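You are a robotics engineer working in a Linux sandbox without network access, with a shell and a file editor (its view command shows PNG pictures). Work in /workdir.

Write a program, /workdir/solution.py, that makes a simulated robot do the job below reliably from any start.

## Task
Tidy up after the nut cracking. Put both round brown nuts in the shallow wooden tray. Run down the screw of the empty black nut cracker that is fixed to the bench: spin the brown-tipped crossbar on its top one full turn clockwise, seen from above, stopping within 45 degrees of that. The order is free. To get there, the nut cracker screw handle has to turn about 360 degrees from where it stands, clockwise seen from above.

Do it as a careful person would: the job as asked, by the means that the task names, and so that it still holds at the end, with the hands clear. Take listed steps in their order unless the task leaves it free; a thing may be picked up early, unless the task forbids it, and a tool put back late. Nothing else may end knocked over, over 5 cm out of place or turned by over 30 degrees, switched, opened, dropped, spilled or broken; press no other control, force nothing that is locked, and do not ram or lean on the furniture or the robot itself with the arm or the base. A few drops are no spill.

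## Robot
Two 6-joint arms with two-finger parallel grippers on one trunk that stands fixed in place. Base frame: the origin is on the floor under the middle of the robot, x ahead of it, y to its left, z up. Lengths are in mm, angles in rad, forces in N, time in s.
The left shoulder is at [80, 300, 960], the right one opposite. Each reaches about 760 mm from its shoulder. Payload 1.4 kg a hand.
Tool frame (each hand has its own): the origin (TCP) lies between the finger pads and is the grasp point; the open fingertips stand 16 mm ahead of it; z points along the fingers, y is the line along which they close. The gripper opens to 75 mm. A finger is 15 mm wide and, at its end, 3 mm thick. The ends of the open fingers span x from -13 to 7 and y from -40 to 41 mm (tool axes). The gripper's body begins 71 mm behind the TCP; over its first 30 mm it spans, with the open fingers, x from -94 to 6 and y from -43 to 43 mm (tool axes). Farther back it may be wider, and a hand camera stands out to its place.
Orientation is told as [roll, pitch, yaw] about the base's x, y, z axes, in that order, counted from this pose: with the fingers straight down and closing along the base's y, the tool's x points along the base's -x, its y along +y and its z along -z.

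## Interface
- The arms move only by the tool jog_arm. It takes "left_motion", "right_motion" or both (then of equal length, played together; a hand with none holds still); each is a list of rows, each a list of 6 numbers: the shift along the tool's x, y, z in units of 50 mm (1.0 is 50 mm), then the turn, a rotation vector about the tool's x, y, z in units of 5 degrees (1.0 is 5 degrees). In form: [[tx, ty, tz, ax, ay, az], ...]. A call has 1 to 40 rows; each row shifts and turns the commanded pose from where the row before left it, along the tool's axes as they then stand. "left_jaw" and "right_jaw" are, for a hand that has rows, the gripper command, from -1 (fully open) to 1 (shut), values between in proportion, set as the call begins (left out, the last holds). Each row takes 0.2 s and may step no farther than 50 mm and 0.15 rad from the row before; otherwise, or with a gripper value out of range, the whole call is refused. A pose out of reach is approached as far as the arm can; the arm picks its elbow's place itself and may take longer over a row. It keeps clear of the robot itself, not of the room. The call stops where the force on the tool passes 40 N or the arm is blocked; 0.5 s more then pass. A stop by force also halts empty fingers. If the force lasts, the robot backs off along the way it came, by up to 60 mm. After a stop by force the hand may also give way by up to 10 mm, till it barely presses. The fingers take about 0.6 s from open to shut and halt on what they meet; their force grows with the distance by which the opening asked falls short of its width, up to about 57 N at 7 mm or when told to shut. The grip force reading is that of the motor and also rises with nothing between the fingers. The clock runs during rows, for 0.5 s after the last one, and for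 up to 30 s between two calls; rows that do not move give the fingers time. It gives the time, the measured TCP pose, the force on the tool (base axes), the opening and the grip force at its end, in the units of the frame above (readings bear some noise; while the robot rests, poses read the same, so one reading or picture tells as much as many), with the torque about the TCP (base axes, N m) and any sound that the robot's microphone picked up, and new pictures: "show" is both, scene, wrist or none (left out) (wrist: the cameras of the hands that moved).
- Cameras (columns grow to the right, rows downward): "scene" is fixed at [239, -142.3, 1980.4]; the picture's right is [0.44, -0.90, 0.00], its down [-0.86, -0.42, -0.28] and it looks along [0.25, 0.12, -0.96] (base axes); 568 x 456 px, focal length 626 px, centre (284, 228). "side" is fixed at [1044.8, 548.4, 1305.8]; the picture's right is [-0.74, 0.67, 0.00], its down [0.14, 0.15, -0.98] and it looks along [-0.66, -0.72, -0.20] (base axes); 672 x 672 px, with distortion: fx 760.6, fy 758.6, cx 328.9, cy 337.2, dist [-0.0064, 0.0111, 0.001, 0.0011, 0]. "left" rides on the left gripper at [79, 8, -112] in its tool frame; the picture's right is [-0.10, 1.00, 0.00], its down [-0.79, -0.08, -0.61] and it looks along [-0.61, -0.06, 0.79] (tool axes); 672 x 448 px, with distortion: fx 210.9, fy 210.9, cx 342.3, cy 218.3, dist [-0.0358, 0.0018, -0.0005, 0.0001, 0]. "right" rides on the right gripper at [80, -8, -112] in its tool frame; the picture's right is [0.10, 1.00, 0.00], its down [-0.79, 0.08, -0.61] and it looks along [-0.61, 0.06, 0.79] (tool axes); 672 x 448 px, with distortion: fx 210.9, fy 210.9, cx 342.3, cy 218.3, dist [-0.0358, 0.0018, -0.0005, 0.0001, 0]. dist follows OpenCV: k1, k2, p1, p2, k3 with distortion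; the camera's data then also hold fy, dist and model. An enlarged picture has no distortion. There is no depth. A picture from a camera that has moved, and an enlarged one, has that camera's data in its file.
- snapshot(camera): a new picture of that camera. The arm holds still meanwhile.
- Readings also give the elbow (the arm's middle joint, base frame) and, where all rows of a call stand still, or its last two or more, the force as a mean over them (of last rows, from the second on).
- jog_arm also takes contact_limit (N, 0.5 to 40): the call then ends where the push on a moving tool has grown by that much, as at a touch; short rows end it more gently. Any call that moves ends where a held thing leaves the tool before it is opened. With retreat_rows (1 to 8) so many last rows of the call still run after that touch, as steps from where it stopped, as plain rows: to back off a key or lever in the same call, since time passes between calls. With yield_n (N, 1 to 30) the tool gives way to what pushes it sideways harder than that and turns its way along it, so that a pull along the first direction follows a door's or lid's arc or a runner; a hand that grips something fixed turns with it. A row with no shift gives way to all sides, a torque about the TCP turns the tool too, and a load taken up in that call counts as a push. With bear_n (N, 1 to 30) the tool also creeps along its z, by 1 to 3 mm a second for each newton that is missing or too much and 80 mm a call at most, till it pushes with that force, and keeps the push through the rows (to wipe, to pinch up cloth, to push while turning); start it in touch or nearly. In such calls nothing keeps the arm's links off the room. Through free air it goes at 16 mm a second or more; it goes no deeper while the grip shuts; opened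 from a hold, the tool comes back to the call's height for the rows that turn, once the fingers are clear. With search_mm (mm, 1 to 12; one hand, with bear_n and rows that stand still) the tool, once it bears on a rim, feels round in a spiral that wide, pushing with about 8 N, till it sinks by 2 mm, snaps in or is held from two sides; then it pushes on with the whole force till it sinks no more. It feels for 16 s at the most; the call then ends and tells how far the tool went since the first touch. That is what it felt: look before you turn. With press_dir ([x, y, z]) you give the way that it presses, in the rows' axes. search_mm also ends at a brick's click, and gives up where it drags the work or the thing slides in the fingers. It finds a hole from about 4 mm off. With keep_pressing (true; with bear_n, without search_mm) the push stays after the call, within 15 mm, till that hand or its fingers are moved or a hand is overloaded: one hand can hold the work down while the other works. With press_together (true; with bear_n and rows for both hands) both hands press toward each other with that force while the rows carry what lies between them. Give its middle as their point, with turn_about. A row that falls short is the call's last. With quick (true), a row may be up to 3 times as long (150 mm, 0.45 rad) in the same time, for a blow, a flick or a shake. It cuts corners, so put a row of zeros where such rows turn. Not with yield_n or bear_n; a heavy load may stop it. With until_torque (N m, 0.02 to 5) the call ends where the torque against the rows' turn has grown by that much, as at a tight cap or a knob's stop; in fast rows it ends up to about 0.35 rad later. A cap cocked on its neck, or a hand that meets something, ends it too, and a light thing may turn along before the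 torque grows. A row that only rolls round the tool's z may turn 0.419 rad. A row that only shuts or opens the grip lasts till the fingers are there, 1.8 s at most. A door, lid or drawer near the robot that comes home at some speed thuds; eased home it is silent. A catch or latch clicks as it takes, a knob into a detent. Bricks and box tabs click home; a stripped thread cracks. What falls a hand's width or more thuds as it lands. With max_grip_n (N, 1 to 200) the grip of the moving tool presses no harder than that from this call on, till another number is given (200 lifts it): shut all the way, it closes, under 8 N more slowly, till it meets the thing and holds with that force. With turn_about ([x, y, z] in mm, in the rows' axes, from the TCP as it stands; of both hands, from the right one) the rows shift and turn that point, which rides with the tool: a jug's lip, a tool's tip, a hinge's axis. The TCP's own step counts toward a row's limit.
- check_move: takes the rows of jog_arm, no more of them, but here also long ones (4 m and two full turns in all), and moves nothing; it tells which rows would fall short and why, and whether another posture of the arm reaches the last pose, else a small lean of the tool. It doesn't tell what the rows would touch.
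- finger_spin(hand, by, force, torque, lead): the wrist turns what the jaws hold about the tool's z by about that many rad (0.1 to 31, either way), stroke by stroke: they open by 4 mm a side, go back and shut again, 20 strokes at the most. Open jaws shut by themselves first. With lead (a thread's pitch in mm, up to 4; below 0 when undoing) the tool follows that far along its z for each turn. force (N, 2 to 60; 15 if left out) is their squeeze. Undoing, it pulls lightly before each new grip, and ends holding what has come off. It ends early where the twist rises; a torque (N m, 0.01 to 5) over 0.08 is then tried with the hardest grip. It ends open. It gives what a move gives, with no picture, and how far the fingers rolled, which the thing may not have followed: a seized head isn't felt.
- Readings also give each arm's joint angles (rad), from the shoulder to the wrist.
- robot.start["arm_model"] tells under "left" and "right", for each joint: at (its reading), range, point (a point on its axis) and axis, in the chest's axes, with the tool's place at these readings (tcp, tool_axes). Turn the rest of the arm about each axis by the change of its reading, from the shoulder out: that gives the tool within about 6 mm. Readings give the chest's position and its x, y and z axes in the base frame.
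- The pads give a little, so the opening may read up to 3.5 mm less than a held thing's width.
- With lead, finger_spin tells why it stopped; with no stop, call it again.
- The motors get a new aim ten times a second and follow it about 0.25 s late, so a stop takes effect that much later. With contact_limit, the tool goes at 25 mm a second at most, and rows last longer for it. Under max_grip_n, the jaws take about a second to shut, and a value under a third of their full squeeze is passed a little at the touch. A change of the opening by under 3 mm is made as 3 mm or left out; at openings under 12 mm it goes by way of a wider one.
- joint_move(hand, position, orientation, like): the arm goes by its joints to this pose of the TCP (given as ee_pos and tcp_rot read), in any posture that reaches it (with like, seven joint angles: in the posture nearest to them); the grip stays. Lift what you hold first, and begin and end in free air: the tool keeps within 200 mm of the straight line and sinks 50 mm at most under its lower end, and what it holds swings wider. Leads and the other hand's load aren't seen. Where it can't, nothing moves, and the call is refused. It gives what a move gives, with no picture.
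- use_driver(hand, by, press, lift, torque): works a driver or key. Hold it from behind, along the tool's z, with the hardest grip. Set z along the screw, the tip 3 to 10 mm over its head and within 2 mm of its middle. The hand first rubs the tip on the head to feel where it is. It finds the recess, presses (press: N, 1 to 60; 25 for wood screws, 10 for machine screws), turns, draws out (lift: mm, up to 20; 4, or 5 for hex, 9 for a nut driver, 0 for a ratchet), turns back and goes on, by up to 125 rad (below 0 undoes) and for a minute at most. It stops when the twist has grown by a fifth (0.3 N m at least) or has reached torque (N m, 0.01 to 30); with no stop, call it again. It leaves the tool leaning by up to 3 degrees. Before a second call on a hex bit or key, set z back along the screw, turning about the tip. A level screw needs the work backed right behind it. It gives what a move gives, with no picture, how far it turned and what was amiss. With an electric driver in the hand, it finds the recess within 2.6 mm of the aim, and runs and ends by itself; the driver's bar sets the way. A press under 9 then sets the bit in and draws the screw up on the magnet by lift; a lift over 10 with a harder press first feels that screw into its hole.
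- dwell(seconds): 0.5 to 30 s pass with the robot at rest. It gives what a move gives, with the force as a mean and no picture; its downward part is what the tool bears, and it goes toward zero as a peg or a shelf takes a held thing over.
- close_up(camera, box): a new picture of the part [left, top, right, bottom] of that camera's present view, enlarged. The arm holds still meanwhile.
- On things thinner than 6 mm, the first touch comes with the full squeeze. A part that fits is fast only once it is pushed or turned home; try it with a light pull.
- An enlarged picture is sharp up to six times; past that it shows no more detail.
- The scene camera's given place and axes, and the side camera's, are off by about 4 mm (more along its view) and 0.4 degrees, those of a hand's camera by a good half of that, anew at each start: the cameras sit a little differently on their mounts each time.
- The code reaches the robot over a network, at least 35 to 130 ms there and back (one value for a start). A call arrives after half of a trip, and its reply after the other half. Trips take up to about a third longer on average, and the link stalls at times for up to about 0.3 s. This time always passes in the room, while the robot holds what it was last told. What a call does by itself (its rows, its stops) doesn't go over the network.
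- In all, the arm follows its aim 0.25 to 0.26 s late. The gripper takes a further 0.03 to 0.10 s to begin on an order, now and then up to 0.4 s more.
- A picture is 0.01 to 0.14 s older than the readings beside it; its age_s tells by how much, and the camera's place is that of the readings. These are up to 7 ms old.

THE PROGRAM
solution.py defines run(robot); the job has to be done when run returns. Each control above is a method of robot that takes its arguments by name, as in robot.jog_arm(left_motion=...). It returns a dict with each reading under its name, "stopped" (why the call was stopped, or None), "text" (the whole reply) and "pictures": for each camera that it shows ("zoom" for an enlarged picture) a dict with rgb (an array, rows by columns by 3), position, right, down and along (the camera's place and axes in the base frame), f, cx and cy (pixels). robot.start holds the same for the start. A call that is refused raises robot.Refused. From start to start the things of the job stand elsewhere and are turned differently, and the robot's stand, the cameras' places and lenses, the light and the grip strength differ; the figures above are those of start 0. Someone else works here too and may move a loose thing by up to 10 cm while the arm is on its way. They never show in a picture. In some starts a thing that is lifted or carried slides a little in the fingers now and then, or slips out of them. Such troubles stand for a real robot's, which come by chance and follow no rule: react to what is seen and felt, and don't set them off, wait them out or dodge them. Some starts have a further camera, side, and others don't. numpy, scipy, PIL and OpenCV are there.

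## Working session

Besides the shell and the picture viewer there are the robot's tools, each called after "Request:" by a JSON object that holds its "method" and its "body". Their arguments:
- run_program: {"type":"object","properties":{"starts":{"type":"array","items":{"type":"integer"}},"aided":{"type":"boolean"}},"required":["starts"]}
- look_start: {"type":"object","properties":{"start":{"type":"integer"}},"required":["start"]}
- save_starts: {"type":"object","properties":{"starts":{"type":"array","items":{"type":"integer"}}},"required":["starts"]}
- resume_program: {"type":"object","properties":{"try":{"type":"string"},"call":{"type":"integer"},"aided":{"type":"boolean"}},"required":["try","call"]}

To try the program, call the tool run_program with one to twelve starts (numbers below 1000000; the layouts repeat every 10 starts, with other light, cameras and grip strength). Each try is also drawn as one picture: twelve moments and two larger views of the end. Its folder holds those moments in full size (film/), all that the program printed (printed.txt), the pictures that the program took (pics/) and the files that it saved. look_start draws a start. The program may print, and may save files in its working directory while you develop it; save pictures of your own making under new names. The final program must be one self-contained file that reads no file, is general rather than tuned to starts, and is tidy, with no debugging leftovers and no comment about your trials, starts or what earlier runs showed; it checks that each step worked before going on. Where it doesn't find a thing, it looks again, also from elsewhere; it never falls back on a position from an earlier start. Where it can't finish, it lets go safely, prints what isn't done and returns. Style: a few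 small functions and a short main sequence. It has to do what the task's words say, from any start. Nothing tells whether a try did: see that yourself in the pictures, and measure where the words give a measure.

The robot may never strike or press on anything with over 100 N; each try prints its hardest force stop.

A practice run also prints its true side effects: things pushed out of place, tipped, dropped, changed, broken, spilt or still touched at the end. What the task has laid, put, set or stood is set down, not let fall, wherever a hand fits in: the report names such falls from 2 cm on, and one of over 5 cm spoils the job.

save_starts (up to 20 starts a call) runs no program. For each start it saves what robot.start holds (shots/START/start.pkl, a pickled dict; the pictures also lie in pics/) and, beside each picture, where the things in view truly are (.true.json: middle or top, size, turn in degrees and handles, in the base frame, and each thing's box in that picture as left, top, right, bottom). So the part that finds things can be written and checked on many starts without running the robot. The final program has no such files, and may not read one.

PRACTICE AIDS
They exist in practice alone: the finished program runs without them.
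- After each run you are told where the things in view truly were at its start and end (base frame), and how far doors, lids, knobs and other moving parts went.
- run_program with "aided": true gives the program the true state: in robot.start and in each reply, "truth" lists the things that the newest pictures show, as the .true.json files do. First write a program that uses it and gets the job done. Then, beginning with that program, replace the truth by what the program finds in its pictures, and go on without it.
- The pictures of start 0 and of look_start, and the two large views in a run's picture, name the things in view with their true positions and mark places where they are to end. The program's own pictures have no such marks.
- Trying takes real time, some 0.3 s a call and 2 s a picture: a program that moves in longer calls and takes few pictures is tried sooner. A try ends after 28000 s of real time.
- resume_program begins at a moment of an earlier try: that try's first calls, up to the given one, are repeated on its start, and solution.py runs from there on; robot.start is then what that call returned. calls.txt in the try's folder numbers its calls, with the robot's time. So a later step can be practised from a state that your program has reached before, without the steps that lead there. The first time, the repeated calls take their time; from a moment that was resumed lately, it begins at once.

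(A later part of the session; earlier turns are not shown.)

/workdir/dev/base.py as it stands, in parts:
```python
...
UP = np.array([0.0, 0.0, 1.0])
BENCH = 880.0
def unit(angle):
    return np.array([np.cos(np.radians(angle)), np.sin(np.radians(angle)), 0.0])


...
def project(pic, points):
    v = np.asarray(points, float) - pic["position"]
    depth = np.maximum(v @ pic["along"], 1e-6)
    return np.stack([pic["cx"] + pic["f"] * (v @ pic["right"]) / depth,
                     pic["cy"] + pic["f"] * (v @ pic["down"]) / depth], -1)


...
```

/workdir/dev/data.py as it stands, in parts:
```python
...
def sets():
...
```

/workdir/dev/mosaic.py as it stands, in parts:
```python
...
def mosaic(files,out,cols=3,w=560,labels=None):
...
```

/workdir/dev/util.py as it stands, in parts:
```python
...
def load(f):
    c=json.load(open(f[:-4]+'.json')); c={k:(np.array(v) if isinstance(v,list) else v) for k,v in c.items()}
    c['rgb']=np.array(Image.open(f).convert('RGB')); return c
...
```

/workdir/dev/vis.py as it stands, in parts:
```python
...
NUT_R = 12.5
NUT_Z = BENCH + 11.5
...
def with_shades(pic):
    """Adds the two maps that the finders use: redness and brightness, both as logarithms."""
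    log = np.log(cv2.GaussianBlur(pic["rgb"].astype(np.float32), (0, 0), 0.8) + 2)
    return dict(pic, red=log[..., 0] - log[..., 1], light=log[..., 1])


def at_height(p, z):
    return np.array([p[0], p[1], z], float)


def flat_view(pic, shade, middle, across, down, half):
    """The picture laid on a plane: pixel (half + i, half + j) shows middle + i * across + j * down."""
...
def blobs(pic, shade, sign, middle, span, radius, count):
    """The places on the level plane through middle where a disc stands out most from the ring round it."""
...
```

```bash
cd /workdir; cat dev/vis.py; cat dev/t_bar.py; cat dev/data.py; cat dev/mosaic.py; cat dev/kin.py
```

```text
from base import *

NUT_R = 12.5
NUT_Z = BENCH + 11.5
BAR_Z = BENCH + 154
RIM_Z = BENCH + 25
CUP_Z = BENCH + 22


def with_shades(pic):
    """Adds the two maps that the finders use: redness and brightness, both as logarithms."""
    log = np.log(cv2.GaussianBlur(pic["rgb"].astype(np.float32), (0, 0), 0.8) + 2)
    return dict(pic, red=log[..., 0] - log[..., 1], light=log[..., 1])


def at_height(p, z):
    return np.array([p[0], p[1], z], float)


def flat_view(pic, shade, middle, across, down, half):
    """The picture laid on a plane: pixel (half + i, half + j) shows middle + i * across + j * down."""
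    lens = np.array([[pic["f"], 0, pic["cx"] - 0.5], [0, pic["f"], pic["cy"] - 0.5], [0, 0, 1]])
    axes = np.array([pic["right"], pic["down"], pic["along"]])
    corner = middle - half * (across + down) - pic["position"]
    return cv2.warpPerspective(pic[shade], lens @ axes @ np.column_stack([across, down, corner]), (2 * half + 1,) * 2,
                               flags=cv2.INTER_LINEAR | cv2.WARP_INVERSE_MAP, borderMode=cv2.BORDER_REPLICATE)


def patch(view, x, y, width, height):
    """For each pixel, the mean over a box that lies (x, y) away from it."""
    return np.roll(cv2.blur(view, (width, height)), (-y, -x), (0, 1))


def blobs(pic, shade, sign, middle, span, radius, count):
    """The places on the level plane through middle where a disc stands out most from the ring round it."""
    r = np.hypot(*np.mgrid[-radius - 12:radius + 13, -radius - 12:radius + 13])
    disc, ring = r < radius - 1, (r > radius + 3) & (r < radius + 12)
    view = flat_view(pic, shade, middle, unit(0), unit(90), span)
    score = cv2.filter2D(view, -1, sign * (disc / disc.sum() - ring / ring.sum()))
    for _ in range(count):
        _, top, _, (i, j) = cv2.minMaxLoc(score)
        cv2.circle(score, (i, j), int(1.5 * radius), -1, -1)
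        yield top, middle + [i - span, j - span, 0]


def best_fit(pic, match, middle, span, yaws):
    """The score, place and yaw of the best match on the level plane through middle."""
    best = -np.inf, None, None
    for yaw in yaws:
        score = match(lambda shade: flat_view(pic, shade, middle, unit(yaw), unit(yaw + 90), span + 95))
        _, top, _, (i, j) = cv2.minMaxLoc(score[95:-95, 95:-95])
        if top > best[0]:
            best = top, middle + (i - span) * unit(yaw) + (j - span) * unit(yaw + 90), float(yaw)
    return best


def bar_match(view):
    """Two brown tips that stand out from what is round them, with grey metal between them."""
    red, terms = view("red"), []
    for s in (-1, 1):
        tip = patch(red, 54 * s, 0, 29, 15)
        around = [patch(red, 54 * s, -16, 29, 7), patch(red, 54 * s, 16, 29, 7), patch(red, 80 * s, 0, 7, 15)]
        terms += [tip - np.median(around, 0), (tip - patch(red, 0, 0, 69, 7)) / 2]
    return 0.7 * np.min(terms, 0) + 0.3 * np.mean(terms, 0)


def tray_match(view):
    """Straight edges along all four sides of the rim, round a floor of wood."""
    light, sides = view("light"), []
    for axis, away, size in ((1, 73, (1, 85)), (0, 53, (125, 1))):
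        slope = np.clip((np.roll(light, 1, axis) - np.roll(light, -1, axis)) / 0.12, -1, 1)
        line = cv2.dilate(np.abs(cv2.blur(slope, size)), np.ones((3, 3)))
        sides += [np.roll(line, away, axis), np.roll(line, -away, axis)]
    return (0.5 * np.min(sides, 0) + 0.5 * np.mean(sides, 0)) * np.minimum(1, patch(view("wood"), 0, 0, 141, 101) / 0.7)


def with_wood(pic, cracker):
    level = np.median(flat_view(pic, "red", at_height(cracker, BENCH), unit(0), unit(90), 140))
    return dict(pic, wood=(np.abs(pic["red"] - level - 0.03) < 0.11).astype(np.float32))


def sample(pic, shade, points):
    uv = (project(pic, points) - 0.5).astype(np.float32).reshape(1, -1, 2)
    return cv2.remap(pic[shade], uv, None, cv2.INTER_LINEAR).reshape(np.shape(points)[:-1])


def frame_yaw(pic, hub):
    """The side of the screw on which the black frame stands."""
    frame = [(x, y, z) for y in (-8, 0, 8) for x, z in [(54, h) for h in range(16, 110, 6)] + [(r, 111) for r in range(20, 50, 6)]]
    screws = [(x, y, 13) for x in (-40, 62) for y in (-48, 48)] * 3
    yaws = np.arange(0, 360, 2)
    points = np.array(frame + screws) @ np.array([[unit(a), unit(a + 90), UP] for a in yaws]) + at_height(hub, BENCH)
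    wood = sample(pic, "wood", points).mean(1)
    return float(yaws[np.argmin(wood + np.roll(wood, 1) + np.roll(wood, -1))]), wood
from vis import *; from data import *; import time
def second(pic,match,mid,span,yaws,p,rad):
    best=(-9,None)
    I,J=np.meshgrid(np.arange(-span,span+1),np.arange(-span,span+1))
    for yaw in yaws:
        sc=match(lambda s:flat_view(pic,s,mid,unit(yaw),unit(yaw+90),span+95))[95:-95,95:-95].copy()
        d=p-mid; sc[np.hypot(I-d@unit(yaw),J-d@unit(yaw+90))<rad]=-9
        _,t,_,(i,j)=cv2.minMaxLoc(sc)
        if t>best[0]: best=(round(t,3),(mid+(i-span)*unit(yaw)+(j-span)*unit(yaw+90)-p).round()[:2])
    return best
if __name__=='__main__':
  for d in sets():
    p=with_shades(d['pano']); t=time.time()
    res=[]
    for k,(top,c) in enumerate(blobs(p,'light',-1,np.array([550,0,CUP_Z]),650,41,25)):
        s,c2,y=best_fit(p,bar_match,at_height(c,BAR_Z),12,range(0,180,4)); res.append((s,k,top,c2,y,c))
    res.sort(key=lambda r:-r[0]); s,k,top,c,y,c0=res[0]
    print(d['s'],f'bar {s:.3f} rank {k} cup {top:.2f}',(c-c0).round()[:2],(c-d['hub']).round(1)[:2],y-d['yaw'],f'{time.time()-t:.1f}s next {res[1][0]:.3f} {res[1][2]:.2f}',end=' | ')
    p=with_wood(p,c); fy,w=frame_yaw(p,c); far=np.abs((np.arange(0,360,2)-fy+180)%360-180)>20
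    print('frame',(fy-d['yaw']+180)%360-180,w.min().round(2),w[far].min().round(2),end=' | ')
    mid=np.array([*c[:2],RIM_Z]); t=time.time()
    s,c,y=best_fit(p,tray_match,mid,450,range(0,180,2)); t1=time.time()-t
    print(f'tray {s:.3f}',(c-d['tray']['centre']).round(1)[:2],(y-d['tray']['yaw']+90)%180-90,f'{t1:.1f}s',second(p,tray_match,mid,450,range(0,180,2),c,25))
import glob,pickle,numpy as np
def sets():
    for f in sorted(glob.glob('/workdir/runs/00[67]_start*/data.pkl')):
        d=pickle.load(open(f,'rb')); d['s']=int(f.split('start')[1].split('/')[0]); T=d['truth']
        d['nuts']=[np.array(t['centre']) for t in T if t['name']=='macadamia nut']
        d['hub']=[np.array(t['centre']) for t in T if 'screw handle' in t['name']][0]
        d['tray']=[t for t in T if t['name']=='nut tray'][0]
        d['yaw']=0 if d['s']%10 in(1,3,6) else -45
        yield d
import sys
from PIL import Image, ImageDraw
def mosaic(files,out,cols=3,w=560,labels=None):
    ims=[Image.open(f).convert('RGB') if isinstance(f,str) else Image.fromarray(f) for f in files]
    ims=[i.resize((w,int(i.height*w/i.width)),Image.LANCZOS) for i in ims]
    h=max(i.height for i in ims); rows=-(-len(ims)//cols)
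    W=Image.new('RGB',(w*cols,h*rows))
    for k,i in enumerate(ims):
        ImageDraw.Draw(i).text((3,3),str(labels[k]) if labels else ('/'.join(files[k].split('/')[-3::2]) if isinstance(files[k],str) else str(k)),fill=(255,255,0))
        W.paste(i,(k%cols*w,k//cols*h))
    W.save(out)
if __name__=='__main__':
    mosaic(sys.argv[4:],sys.argv[1],int(sys.argv[2]),int(sys.argv[3]))
import numpy as np, pickle, json
from scipy.spatial.transform import Rotation as Rot
from scipy.optimize import least_squares
DOWN=np.diag([-1.,1.,-1.])
def rpy2R(r): return Rot.from_euler('xyz',r).as_matrix()@DOWN
def R2rpy(R): return Rot.from_matrix(R@DOWN.T).as_euler('xyz')
class Arm:
    def __init__(s,start,side):
        m=start['arm_model'][side]; c=np.array(start['chest position'])
        s.idx=[0,1,3,4,5,6]
        s.at=np.array(m['at'])[s.idx]; s.rng=np.array(m['range'])[s.idx]
        s.pt=np.array(m['point'])[s.idx]+c; s.ax=np.array(m['axis'])[s.idx]
        s.ax/=np.linalg.norm(s.ax,axis=1)[:,None]
        s.tcp=np.array(m['tcp'])+c; s.R0=np.array(m['tool_axes']).T
    def fk(s,q):
        R=np.eye(3);t=np.zeros(3);P=[]
        for i in range(6):
            P.append(R@s.pt[i]+t)
            r=Rot.from_rotvec(s.ax[i]*(q[i]-s.at[i])).as_matrix()
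            t=R@(s.pt[i]-r@s.pt[i])+t; R=R@r
        return R@s.tcp+t,R@s.R0,np.array(P)
    def ik(s,p,R,q0=None):
        def f(q):
            a,b,_=s.fk(q); return np.r_[a-p,200*Rot.from_matrix(b@R.T).as_rotvec()]
        q0=s.at if q0 is None else q0
        r=least_squares(f,np.clip(q0,s.rng[:,0]+1e-3,s.rng[:,1]-1e-3),bounds=s.rng.T)
        return r.x,np.linalg.norm(r.fun)
def pose(head,tilt,roll=0):
    return Rot.from_euler('z',head,degrees=True).as_matrix()@Rot.from_euler('y',-tilt,degrees=True).as_matrix()@DOWN@Rot.from_euler('z',roll,degrees=True).as_matrix()
```

View /workdir/start0/pics/000_scene.png

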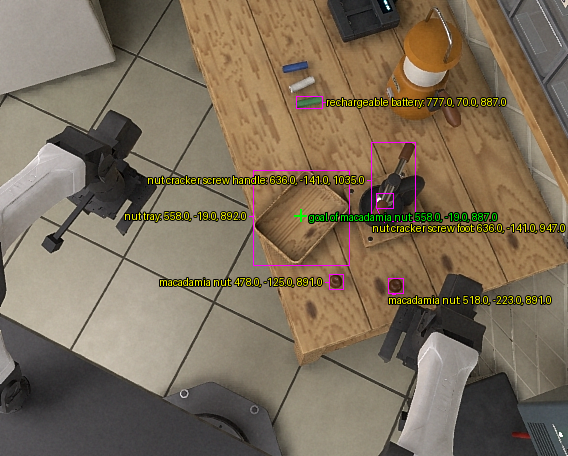

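```bash
cd /workdir/dev; cat > t_show.py <<'E'
from vis import *; from data import *; from mosaic import mosaic
ims=[];lab=[]
for d in sets():
    p=d['pano']; u,v=project(p,at_height(d['hub'],BENCH+60)).astype(int)
    im=cv2.getRectSubPix(p['rgb'],(700,700),(float(u),float(v)))
    ims.append(im); lab.append(d['s'])
mosaic(ims,'/tmp/m.png',5,380,lab)
E
python3 t_show.py; ls /workdir/runs; python3 -c "
import pickle;d=pickle.load(open('/workdir/shots/0/start.pkl','rb'));print(d.keys());print(d['arm_model']['left'])"
```

```text
002_start0
006_start1
006_start3
007_start12
007_start17
007_start20
007_start33
007_start41
007_start43
007_start44
007_start46
007_start48
007_start55
007_start63
007_start67
dict_keys(['stopped', 'text', 't', 'left_ee_pos', 'left_tcp_rot', 'left_contact_force', 'left_wrist_torque', 'left_gripper_width', 'left_finger_force', 'left_joint angles', 'left_elbow', 'right_ee_pos', 'right_tcp_rot', 'right_contact_force', 'right_wrist_torque', 'right_gripper_width', 'right_finger_force', 'right_joint angles', 'right_elbow', 'chest position', 'chest axes', 'pictures', 'arm_model'])
{'at': [0.00506, 0.46513, 0.0, 1.62874, 1.0472, 1.58319, -0.00524], 'range': [[-2.58309, 3.01942], [-1.53589, 2.05949], [0.0, 0.0], [0.03491, 3.05433], [-1.53589, 1.53589], [0.03491, 3.10669], [-2.05949, 2.05949]], 'point': [[60.0, 300.0, -40.9], [80.0, 299.9, 0.0], [80.0, 299.9, 0.0], [198.4, 299.3, 235.9], [440.6, 298.1, 165.5], [480.2, 297.9, 91.5], [440.7, 298.5, 56.2]], 'axis': [[0.0, 0.0, -1.0], [0.0051, 1.0, 0.0], [0.0, 0.0, 0.0], [0.0051, 1.0, 0.0], [0.0051, 1.0, 0.0], [1.0, -0.0051, 0.0004], [-0.0004, -0.0124, 0.9999]], 'slides': [False, False, False, False, False, False, False], 'tcp': [396.7, 300.6, -74.8], 'tool_axes': [[-0.9999, 0.0104, -0.0003], [0.0104, 0.9999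, 0.0124], [0.0004, 0.0124, -0.9999]]}
```

View /tmp/m.png

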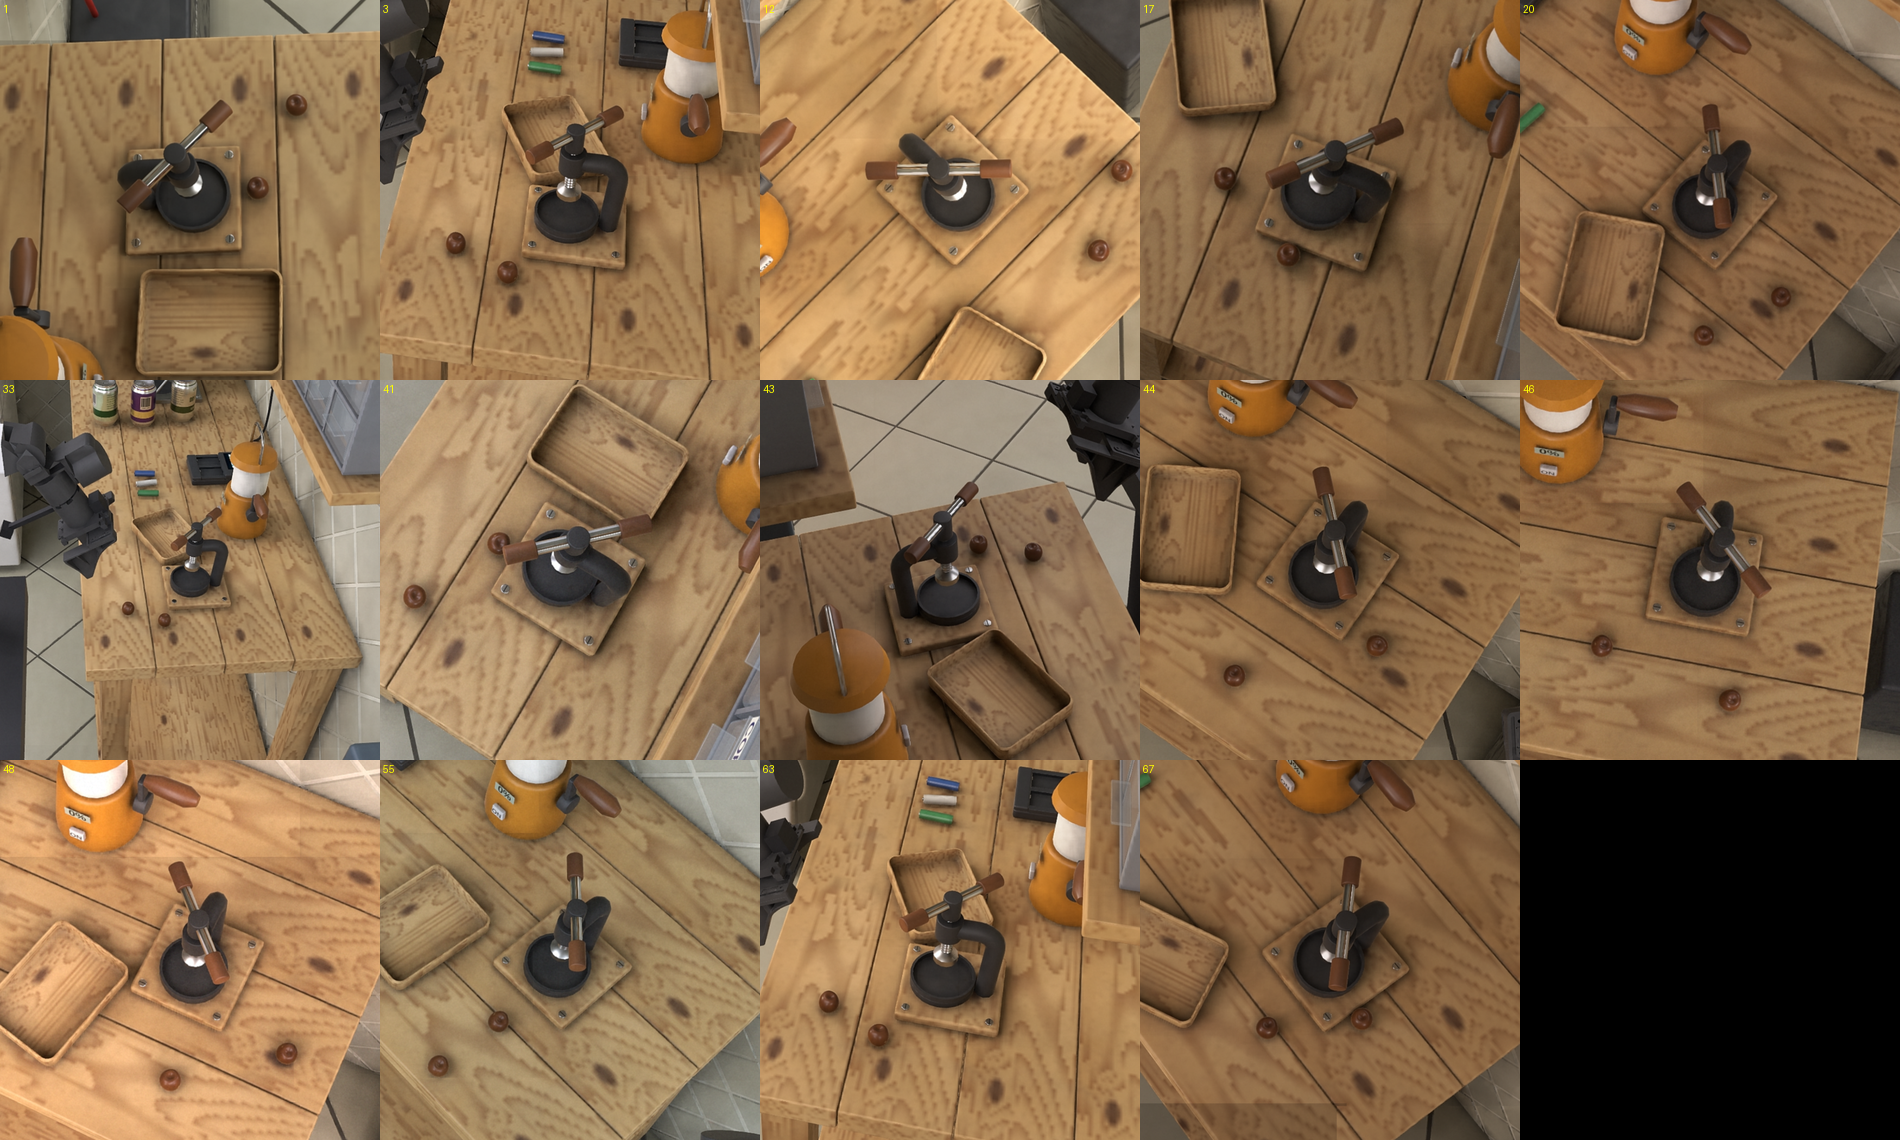

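```bash
cd /workdir/dev; cat > t_show.py <<'E'
from vis import *; from data import *; from mosaic import mosaic
def facing(pic,p):
    ray=p-pic['position']; ray/=np.linalg.norm(ray); a=np.cross(ray,UP+[1e-3,0,0]); a/=np.linalg.norm(a); return a,np.cross(ray,a)
ims=[];lab=[]
for d in list(sets())[::2]:
    P=[(with_shades(d['pano']),d['nuts'][0])]+[(with_shades(v['zoom']),v['target']) for v in d['views'] if v['kind']=='nut']
    P=[P[0],P[2],P[-1]]
    for p,n in P:
        a,b=facing(p,n)
        ims.append(flat_view(p,'rgb',n,a/3,b/3,100)); lab.append(d['s'])
        r=flat_view(p,'red',n,a/3,b/3,100); ims.append(cv2.applyColorMap(np.clip(r*300,0,255).astype(np.uint8),cv2.COLORMAP_TURBO)[...,::-1].copy()); lab.append('')
        r=flat_view(p,'light',n,a/3,b/3,100); ims.append(cv2.applyColorMap(np.clip((r-2.5)*85,0,255).astype(np.uint8),cv2.COLORMAP_TURBO)[...,::-1].copy()); lab.append('')
mosaic(ims,'/tmp/m.png',9,200,lab)
E
python3 t_show.py
```

```text
(no output)
```

View /tmp/m.png

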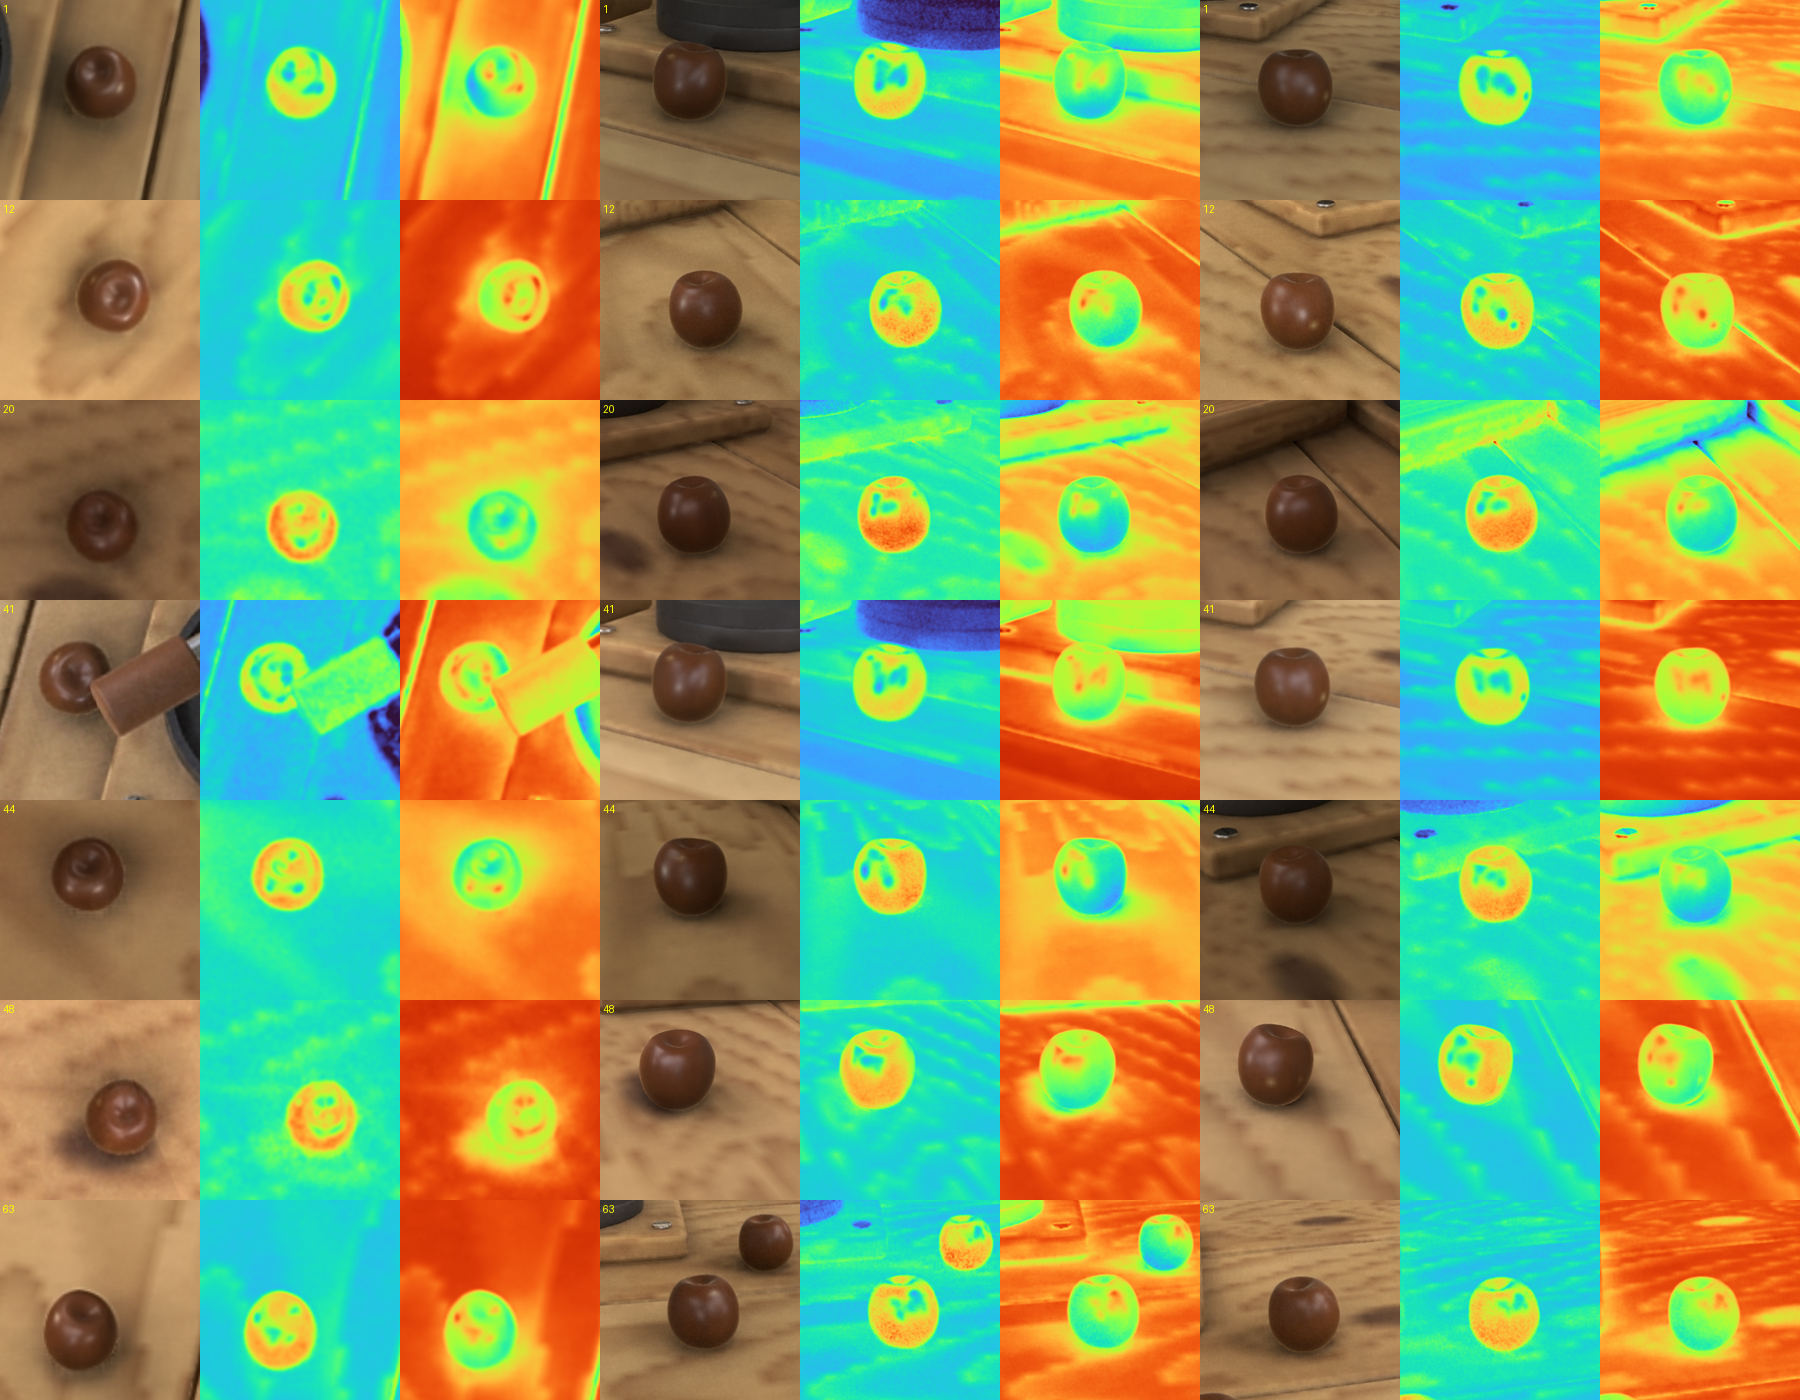

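```bash
cd /workdir/dev; cat >> vis.py <<'E'


def normal(v):
    return v / np.linalg.norm(v)


def nut_fit(pic, guess, span, sizes=(1.0,)):
    """The score and place of the best round brown outline near guess; its size tells how far off it is."""
    ray = guess - pic["position"]
    across = normal(np.cross(ray, pic["down"])) / 2
    down = normal(np.cross(ray, across)) / 2
    view = cv2.GaussianBlur(flat_view(pic, "red", guess, across, down, 2 * span + 40), (0, 0), 1.2)
    spokes = np.array([unit(a)[:2] for a in range(0, 360, 12)])

    def seen(offset):
        return cv2.getRectSubPix(view, (4 * span + 1,) * 2, tuple(2 * span + 40 + 2 * offset))

    best = -np.inf, None
    for size in sizes:
        steps = [seen((size * NUT_R - 1.7) * s) - seen((size * NUT_R + 1.7) * s) for s in spokes]
        _, top, _, (i, j) = cv2.minMaxLoc(np.tanh(np.array(steps) / 0.2).mean(0))
        if top > best[0]:
            best = top, pic["position"] + (ray + (i - 2 * span) * across + (j - 2 * span) * down) / size
    return best
E
sed -i 's/^NUT_R = 12.5/NUT_R = 12.2/' vis.py
cat > t_nut.py <<'E'
from vis import *; from data import *; import time
np.set_printoptions(suppress=True,precision=1,linewidth=200)
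E=[]
for d in sets():
    p=with_shades(d['pano']); t=time.time()
    res=[nut_fit(p,c,8) for _,c in blobs(p,'red',1,at_height(d['hub'],NUT_Z),450,12,60)]
    tr=[max([s for s,c in res if np.linalg.norm(c-n)<25]+[0]) for n in d['nuts']]
    fa=sorted([(round(s,2),(c-d['hub'])[:2].round()) for s,c in res if min(np.linalg.norm(c-n) for n in d['nuts'])>=25],key=lambda r:-r[0])[:3]
    print(d['s'],np.round(tr,2).tolist(),fa,f'{time.time()-t:.1f}')
    for v in d['views']:
        if v['kind']!='nut': continue
        z=with_shades(v['zoom']); n=v['target']; t=time.time()
        s,c=nut_fit(z,n,25,np.arange(.88,1.15,.01)); 
        ray=normal(n-z['position']); 
        E.append([d['s'],np.linalg.norm(n-z['position']),s*100,(c-n)@ray,*((c-n)@v['R']),(c-n)[2],time.time()-t])
print(np.array(E))
E
python3 t_nut.py
```

```text
1 [0.78, 0.81] [(0.48, array([ 62., -16.])), (0.4, array([ 128., -268.])), (0.38, array([-19., -97.]))] 0.1
3 [0.82, 0.75] [(0.47, array([-36., 122.])), (0.44, array([191., 372.])), (0.42, array([ 56., 219.]))] 0.1
12 [0.77, 0.82] [(0.51, array([-37., -32.])), (0.43, array([-178., -302.])), (0.41, array([196., 255.]))] 0.1
17 [0.83, 0.81] [(0.54, array([-21.,  46.])), (0.43, array([-35.,  46.])), (0.42, array([396., 205.]))] 0.1
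20 [0.81, 0.82] [(0.63, array([ -7., -18.])), (0.56, array([-22., -18.])), (0.45, array([-249., -325.]))] 0.1
33 [0.81, 0.72] [(0.49, array([ 11., 150.])), (0.45, array([187., 451.])), (0.44, array([ -4., 131.]))] 0.1
41 [0.69, 0.85] [(0.46, array([139., 425.])), (0.46, array([-57., 428.])), (0.43, array([-53., 427.]))] 0.1
43 [0.76, 0.76] [(0.53, array([ -73., -197.])), (0.52, array([ 33., -85.])), (0.52, array([ -71., -188.]))] 0.1
44 [0.83, 0.79] [(0.65, array([  5., -22.])), (0.52, array([-11., -21.])), (0.45, array([333., 391.]))] 0.1
46 [0.77, 0.79] [(0.48, array([ 18., -53.])), (0.43, array([  58., -334.])), (0.42, array([210.,  76.]))] 0.1
48 [0.76, 0.82] [(0.62, array([ -5., -30.])), (0.56, array([-22., -30.])), (0.51, array([ 37., 382.]))] 0.1
55 [0.78, 0.78] [(0.66, array([  9., -17.])), (0.63, array([ 28., -17.])), (0.53, array([ 16., 382.]))] 0.1
63 [0.83, 0.76] [(0.41, array([-48.,  92.])), (0.39, array([-61.,  78.])), (0.37, array([151., 135.]))] 0.1
67 [0.82, 0.79] [(0.65, array([ -3., -18.])), (0.63, array([-20., -18.])), (0.46, array([443., 178.]))] 0.1
[[  1.  255.3  81.1  -7.4  -4.6   5.4  -9.5   9.8   0. ]
 [  1.  198.7  81.2  -3.9  -4.5   3.4  -6.3   7.5   0. ]
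 [  1.  170.5  81.3   3.5  -6.8   2.7   0.3   4.8   0. ]
 [  1.  255.2  82.   -5.   -4.    5.3  -6.8   7.7   0. ]
 [  1.  197.9  80.   -2.   -3.5   2.8  -3.7   5.1   0. ]
 [  1.  169.6  81.3   1.7  -4.2   1.9  -0.3   2.9   0. ]
 [  3.  252.5  79.    0.    4.9  -6.1   1.4  -4.3   0. ]
 [  3.  197.   77.8   4.    2.9  -3.8   5.6  -6.1   0. ]
 [  3.  169.2  76.6   8.9   0.4  -4.7  10.1  -8.    0. ]
 [  3.  252.   80.2  -0.    5.2  -5.    1.7  -4.6   0. ]
 [  3.  196.   79.   -0.    4.5  -4.1   1.9  -4.3   0. ]
 [  3.  170.6  75.4   3.5   2.7  -3.3   5.3  -5.8   0. ]
 [ 12.  253.4  85.1  -2.5   4.9  -1.5  -1.1  -2.3   0. ]
 [ 12.  197.7  83.7  -2.    3.3  -1.8  -0.6  -1.7   0. ]
 [ 12.  254.7  83.2  -9.8   8.   -0.8  -7.7   0.7   0. ]
 [ 12.  197.7  81.6  -5.8   5.1   0.5  -4.1  -0.1   0. ]
 [ 17.  255.2  79.  -14.4  -3.2   3.6 -16.4  13.5   0. ]
 [ 17.  197.1  73.7  -9.4  -3.1   2.7 -11.6  10.2   0. ]
 [ 17.  254.8  76.4  -2.5  -6.5   2.6  -4.8   8.1   0. ]
 [ 17.  196.1  72.9  -1.9  -4.9   3.   -4.3   6.5   0. ]
 [ 20.  254.9  81.8   0.    6.1   3.4   1.8  -5.3   0. ]
 [ 20.  197.5  79.5   2.    4.2   2.6   3.8  -5.6   0. ]
 [ 20.  254.2  81.3  -2.5   6.1   1.4  -0.7  -3.4   0. ]
 [ 20.  197.8  80.9   0.    4.2   0.1   1.8  -4.    0. ]
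 [ 33.  253.1  79.1  -0.    3.   -1.7   0.9  -2.7   0. ]
 [ 33.  195.2  78.9   4.    1.7  -0.9   5.1  -5.    0. ]
 [ 33.  251.9  81.7   0.    3.9  -0.6   1.2  -3.5   0. ]
 [ 33.  195.7  80.1   2.    2.7   1.3   3.5  -4.4   0. ]
 [ 41.  254.4  79.1  -9.8  -3.3   5.6 -11.5  10.3   0. ]
 [ 41.  198.   77.6  -7.6  -2.4   3.7  -9.4   8.2   0. ]
 [ 41.  254.5  80.6  -9.8  -2.4   5.1 -11.3  10.2   0. ]
 [ 41.  198.3  78.7  -3.9  -2.3   2.7  -5.3   5.5   0. ]
 [ 43.  253.6  81.   -2.5   3.6  -0.1  -1.4  -1.2   0. ]
 [ 43.  196.8  80.    4.    1.    1.1   4.9  -4.4   0. ]
 [ 43.  253.9  81.1   0.    3.8   0.4   1.3  -3.4   0. ]
 [ 43.  196.7  79.1   0.    3.4   2.4   1.7  -3.5   0. ]
 [ 44.  253.7  81.5 -12.1  -4.8   2.9 -14.2  13.9   0. ]
 [ 44.  197.9  79.8  -5.8  -5.5   3.5  -8.7  10.2   0. ]
 [ 44.  254.3  77.3  -5.   -4.8   1.5  -6.9   8.4   0. ]
 [ 44.  198.5  76.9  -3.9  -3.2   1.8  -5.7   6.4   0. ]
 [ 46.  253.3  72.6  -9.7  -2.8  -0.2 -11.2   9.7   0. ]
 [ 46.  197.4  71.4  19.5 -11.4   0.3  16.4  -2.7   0. ]
 [ 46.  254.5  81.7  -7.4   1.1  -2.   -7.4   4.9   0. ]
 [ 46.  195.7  81.7  -5.7   0.5  -3.5  -5.8   4.1   0. ]
 [ 48.  254.2  79.8  -9.8  -8.9   9.5 -13.5  16.    0. ]
 [ 48.  198.3  77.9  -9.4  -5.3   7.2 -12.8  13.2   0. ]
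 [ 48.  255.9  83.1 -14.5  -8.8  10.8 -18.5  19.8   0. ]
 [ 48.  198.5  81.3 -13.   -5.3   7.6 -16.7  16.2   0. ]
 [ 55.  254.2  82.7  -7.4 -10.5   4.4 -11.1  15.2   0. ]
 [ 55.  206.4  82.5  -6.   -7.8   0.9 -10.   12.7   0. ]
 [ 55.  254.2  80.2  -9.8 -10.2   5.3 -13.8  17.1   0. ]
 [ 55.  196.4  80.3  -7.6  -7.8   3.2 -11.7  14.    0. ]
 [ 63.  255.   80.4   2.6   2.8  -3.3   3.6  -4.6   0. ]
 [ 63.  199.2  80.3   6.2   1.3  -1.4   7.3  -6.5   0. ]
 [ 63.  255.2  80.8   2.6   3.7  -2.7   3.9  -5.4   0. ]
 [ 63.  198.2  79.7   4.    2.6  -1.2   5.6  -6.    0. ]
 [ 67.  254.1  77.9 -12.1  -3.    4.6 -13.9  11.7   0. ]
 [ 67.  196.3  74.8  -9.3  -2.7   4.6 -11.3   9.6   0. ]
 [ 67.  255.5  77.8  -5.   -4.2   2.4  -6.8   7.7   0. ]
 [ 67.  197.2  77.4  -3.9  -3.8   1.8  -5.8   6.7   0. ]]
```

```bash
cd /workdir/dev; cat > t_nut2.py <<'E'
from vis import *; from data import *; import time,json,glob
from mosaic import mosaic
np.set_printoptions(suppress=True,precision=1,linewidth=200)
ims=[];lab=[]
for d in sets():
    print(d['s'],[(t['size'],t.get('yaw')) for t in d['truth'] if t['name']=='macadamia nut'])
    for v in d['views']:
        if v['kind']!='nut': continue
        z=with_shades(v['zoom']); n=v['target']
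        s,c=nut_fit(z,n,25,np.arange(.88,1.15,.01)); 
        ray=normal(c-z['position']); D=np.linalg.norm(n-z['position']); c=z['position']+ray*D
        a=normal(np.cross(ray,UP)); b=np.cross(ray,a)
        V=cv2.GaussianBlur(flat_view(z,'red',c,a/8,b/8,140),(0,0),2)
        rr=[]
        for ang in range(0,360,6):
            r=np.arange(80,120); u=unit(ang)
            pr=cv2.remap(V,(140+r*u[0]).astype('f4')[None],(140+r*u[1]).astype('f4')[None],cv2.INTER_LINEAR)[0]
            rr.append(r[np.argmin(np.gradient(pr))]/8)
        rr=np.array(rr); P=rr[:,None]*np.array([unit(x)[:2] for x in range(0,360,6)])
        print('   ',round(D),'w %.1f h %.1f mean %.2f'%(np.ptp(P[:,0]),np.ptp(P[:,1]),2*rr.mean()),'elev %.0f'%np.degrees(np.arcsin(-ray[2])),end=' |')
        if 190<D<210: 
            im=flat_view(z,'rgb',c,a/8,b/8,140).copy(); im=np.clip(im*1.8,0,255).astype('u1')
            for q in P: cv2.circle(im,tuple((140+q*8).astype(int)),1,(0,255,0),-1)
            ims.append(im); lab.append(d['s'])
    print()
mosaic(ims,'/tmp/m.png',8,220,lab)
E
python3 t_nut2.py
```

```text
1 [([26.0, 26.0, 24.0], 95.0), ([26.0, 26.0, 24.0], 159.0)]
    255 w 23.8 h 26.2 mean 25.45 elev 23 |    199 w 23.9 h 25.9 mean 25.10 elev 18 |    171 w 23.7 h 25.0 mean 24.70 elev 13 |    255 w 24.6 h 26.0 mean 25.45 elev 30 |    198 w 24.6 h 25.5 mean 25.03 elev 25 |    170 w 24.5 h 25.1 mean 24.67 elev 22 |
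3 [([26.0, 26.0, 24.0], 141.0), ([26.0, 26.0, 24.0], -136.0)]
    252 w 23.9 h 25.2 mean 24.88 elev 33 |    197 w 23.9 h 24.6 mean 24.33 elev 27 |    169 w 23.8 h 24.1 mean 24.02 elev 23 |    252 w 23.9 h 25.4 mean 24.77 elev 33 |    196 w 23.9 h 25.1 mean 24.68 elev 27 |    171 w 23.8 h 24.9 mean 24.20 elev 24 |
12 [([26.0, 26.0, 24.0], -96.0), ([26.0, 26.0, 24.0], 123.0)]
    253 w 24.2 h 25.8 mean 25.05 elev 33 |    198 w 24.2 h 25.6 mean 25.10 elev 27 |    255 w 24.4 h 25.9 mean 25.46 elev 33 |    198 w 24.4 h 25.4 mean 25.35 elev 27 |
17 [([26.0, 26.0, 24.0], 138.0), ([26.0, 26.0, 24.0], -137.0)]
    255 w 24.4 h 25.6 mean 25.41 elev 23 |    197 w 24.6 h 24.9 mean 25.20 elev 18 |    255 w 23.7 h 25.8 mean 25.00 elev 23 |    196 w 23.7 h 26.4 mean 24.99 elev 18 |
20 [([26.0, 26.0, 24.0], -173.0), ([26.0, 26.0, 24.0], -121.0)]
    255 w 24.1 h 25.8 mean 25.01 elev 34 |    198 w 24.1 h 25.5 mean 24.90 elev 29 |    254 w 24.1 h 25.9 mean 25.08 elev 34 |    198 w 24.0 h 25.6 mean 25.01 elev 28 |
33 [([26.0, 26.0, 24.0], 141.0), ([26.0, 26.0, 24.0], -136.0)]
    253 w 23.8 h 25.2 mean 24.79 elev 32 |    195 w 23.7 h 24.6 mean 24.27 elev 27 |    252 w 23.7 h 25.4 mean 24.61 elev 33 |    196 w 23.7 h 25.0 mean 24.57 elev 27 |
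41 [([26.0, 26.0, 24.0], 95.0), ([26.0, 26.0, 24.0], 159.0)]
    254 w 24.1 h 26.5 mean 25.62 elev 23 |    198 w 24.2 h 26.1 mean 25.47 elev 18 |    254 w 24.7 h 26.1 mean 25.60 elev 30 |    198 w 24.9 h 25.7 mean 25.29 elev 25 |
43 [([26.0, 26.0, 24.0], 141.0), ([26.0, 26.0, 24.0], -136.0)]
    254 w 24.2 h 25.3 mean 24.81 elev 32 |    197 w 24.1 h 24.9 mean 24.48 elev 27 |    254 w 24.0 h 25.6 mean 24.86 elev 32 |    197 w 24.1 h 25.3 mean 24.79 elev 27 |
44 [([26.0, 26.0, 24.0], 133.0), ([26.0, 26.0, 24.0], -94.0)]
    254 w 24.1 h 25.7 mean 25.31 elev 30 |    198 w 24.2 h 25.4 mean 25.20 elev 24 |    254 w 24.2 h 25.8 mean 25.11 elev 30 |    199 w 24.2 h 25.8 mean 25.07 elev 25 |
46 [([26.0, 26.0, 24.0], 38.0), ([26.0, 26.0, 24.0], -2.0)]
    253 w 24.2 h 26.2 mean 25.42 elev 23 |    197 w 24.3 h 24.2 mean 24.12 elev 18 |    255 w 24.7 h 26.8 mean 25.52 elev 32 |    196 w 24.6 h 26.6 mean 25.65 elev 26 |
48 [([26.0, 26.0, 24.0], -33.0), ([26.0, 26.0, 24.0], 116.0)]
    254 w 24.9 h 26.4 mean 25.85 elev 29 |    198 w 25.2 h 26.5 mean 26.02 elev 24 |    256 w 24.9 h 26.8 mean 25.80 elev 29 |    199 w 24.9 h 26.8 mean 26.07 elev 23 |
55 [([26.0, 26.0, 24.0], -13.0), ([26.0, 26.0, 24.0], -5.0)]
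    254 w 24.6 h 26.7 mean 25.67 elev 29 |    206 w 24.6 h 26.5 mean 25.66 elev 24 |    254 w 24.5 h 26.7 mean 25.59 elev 29 |    196 w 24.6 h 26.6 mean 25.75 elev 23 |
63 [([26.0, 26.0, 24.0], 141.0), ([26.0, 26.0, 24.0], -136.0)]
    255 w 23.8 h 24.9 mean 24.61 elev 32 |    199 w 23.7 h 24.5 mean 24.06 elev 27 |    255 w 23.7 h 25.1 mean 24.46 elev 32 |    198 w 23.5 h 24.8 mean 24.34 elev 26 |
67 [([26.0, 26.0, 24.0], 138.0), ([26.0, 26.0, 24.0], -137.0)]
    254 w 24.7 h 25.8 mean 25.63 elev 23 |    196 w 24.9 h 25.3 mean 25.45 elev 18 |    256 w 24.1 h 26.1 mean 25.22 elev 23 |    197 w 24.2 h 26.4 mean 25.40 elev 19 |
```

View /tmp/m.png

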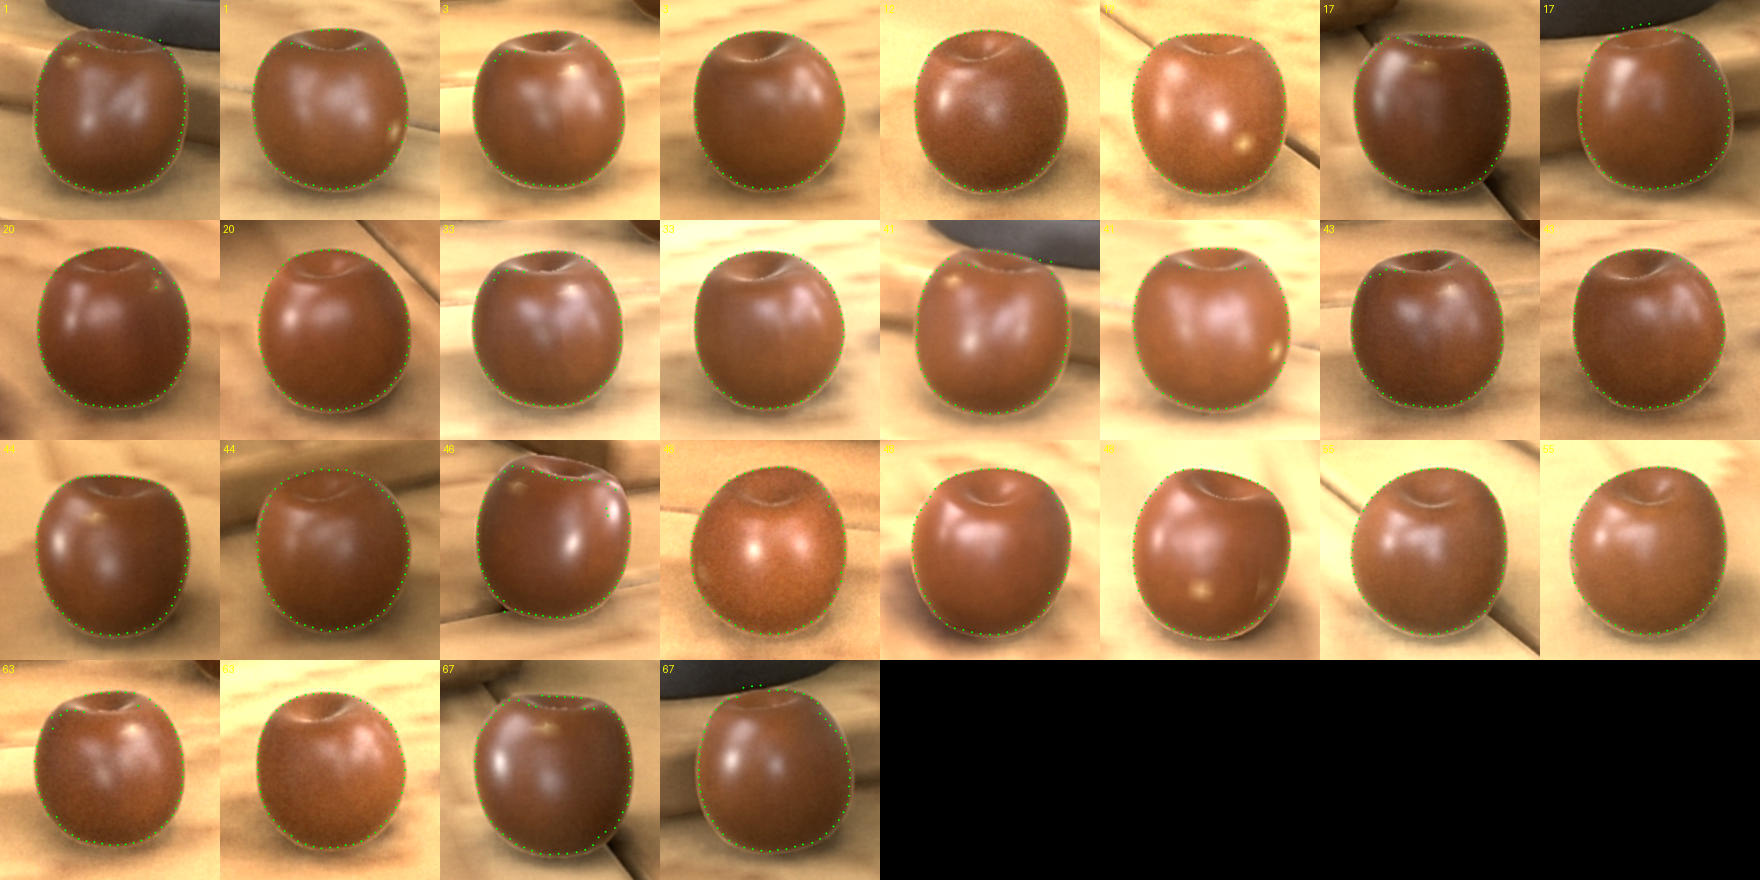

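```bash
cd /workdir/dev; cat > t_show.py <<'E'
from vis import *; from data import *; from mosaic import mosaic
ims=[];lab=[]
for d in sets():
    for v in d['views']:
        if v['kind']!='hub': continue
        p=v['zoom']; n=d['hub']-UP*20
        ray=normal(n-p['position']); a=-normal(np.cross(UP,ray)); b=np.cross(ray,a)
        im=flat_view(p,'rgb',n,a/2,b/2,200).copy(); cv2.circle(im,(200,160),3,(0,255,0),-1)
        ims.append(im); lab.append(f"{d['s']} {np.linalg.norm(n-p['position']):.0f} {p['position'][2]:.0f}")
mosaic(ims,'/tmp/m.png',5,380,lab)
E
python3 t_show.py
```

```text
(no output)
```

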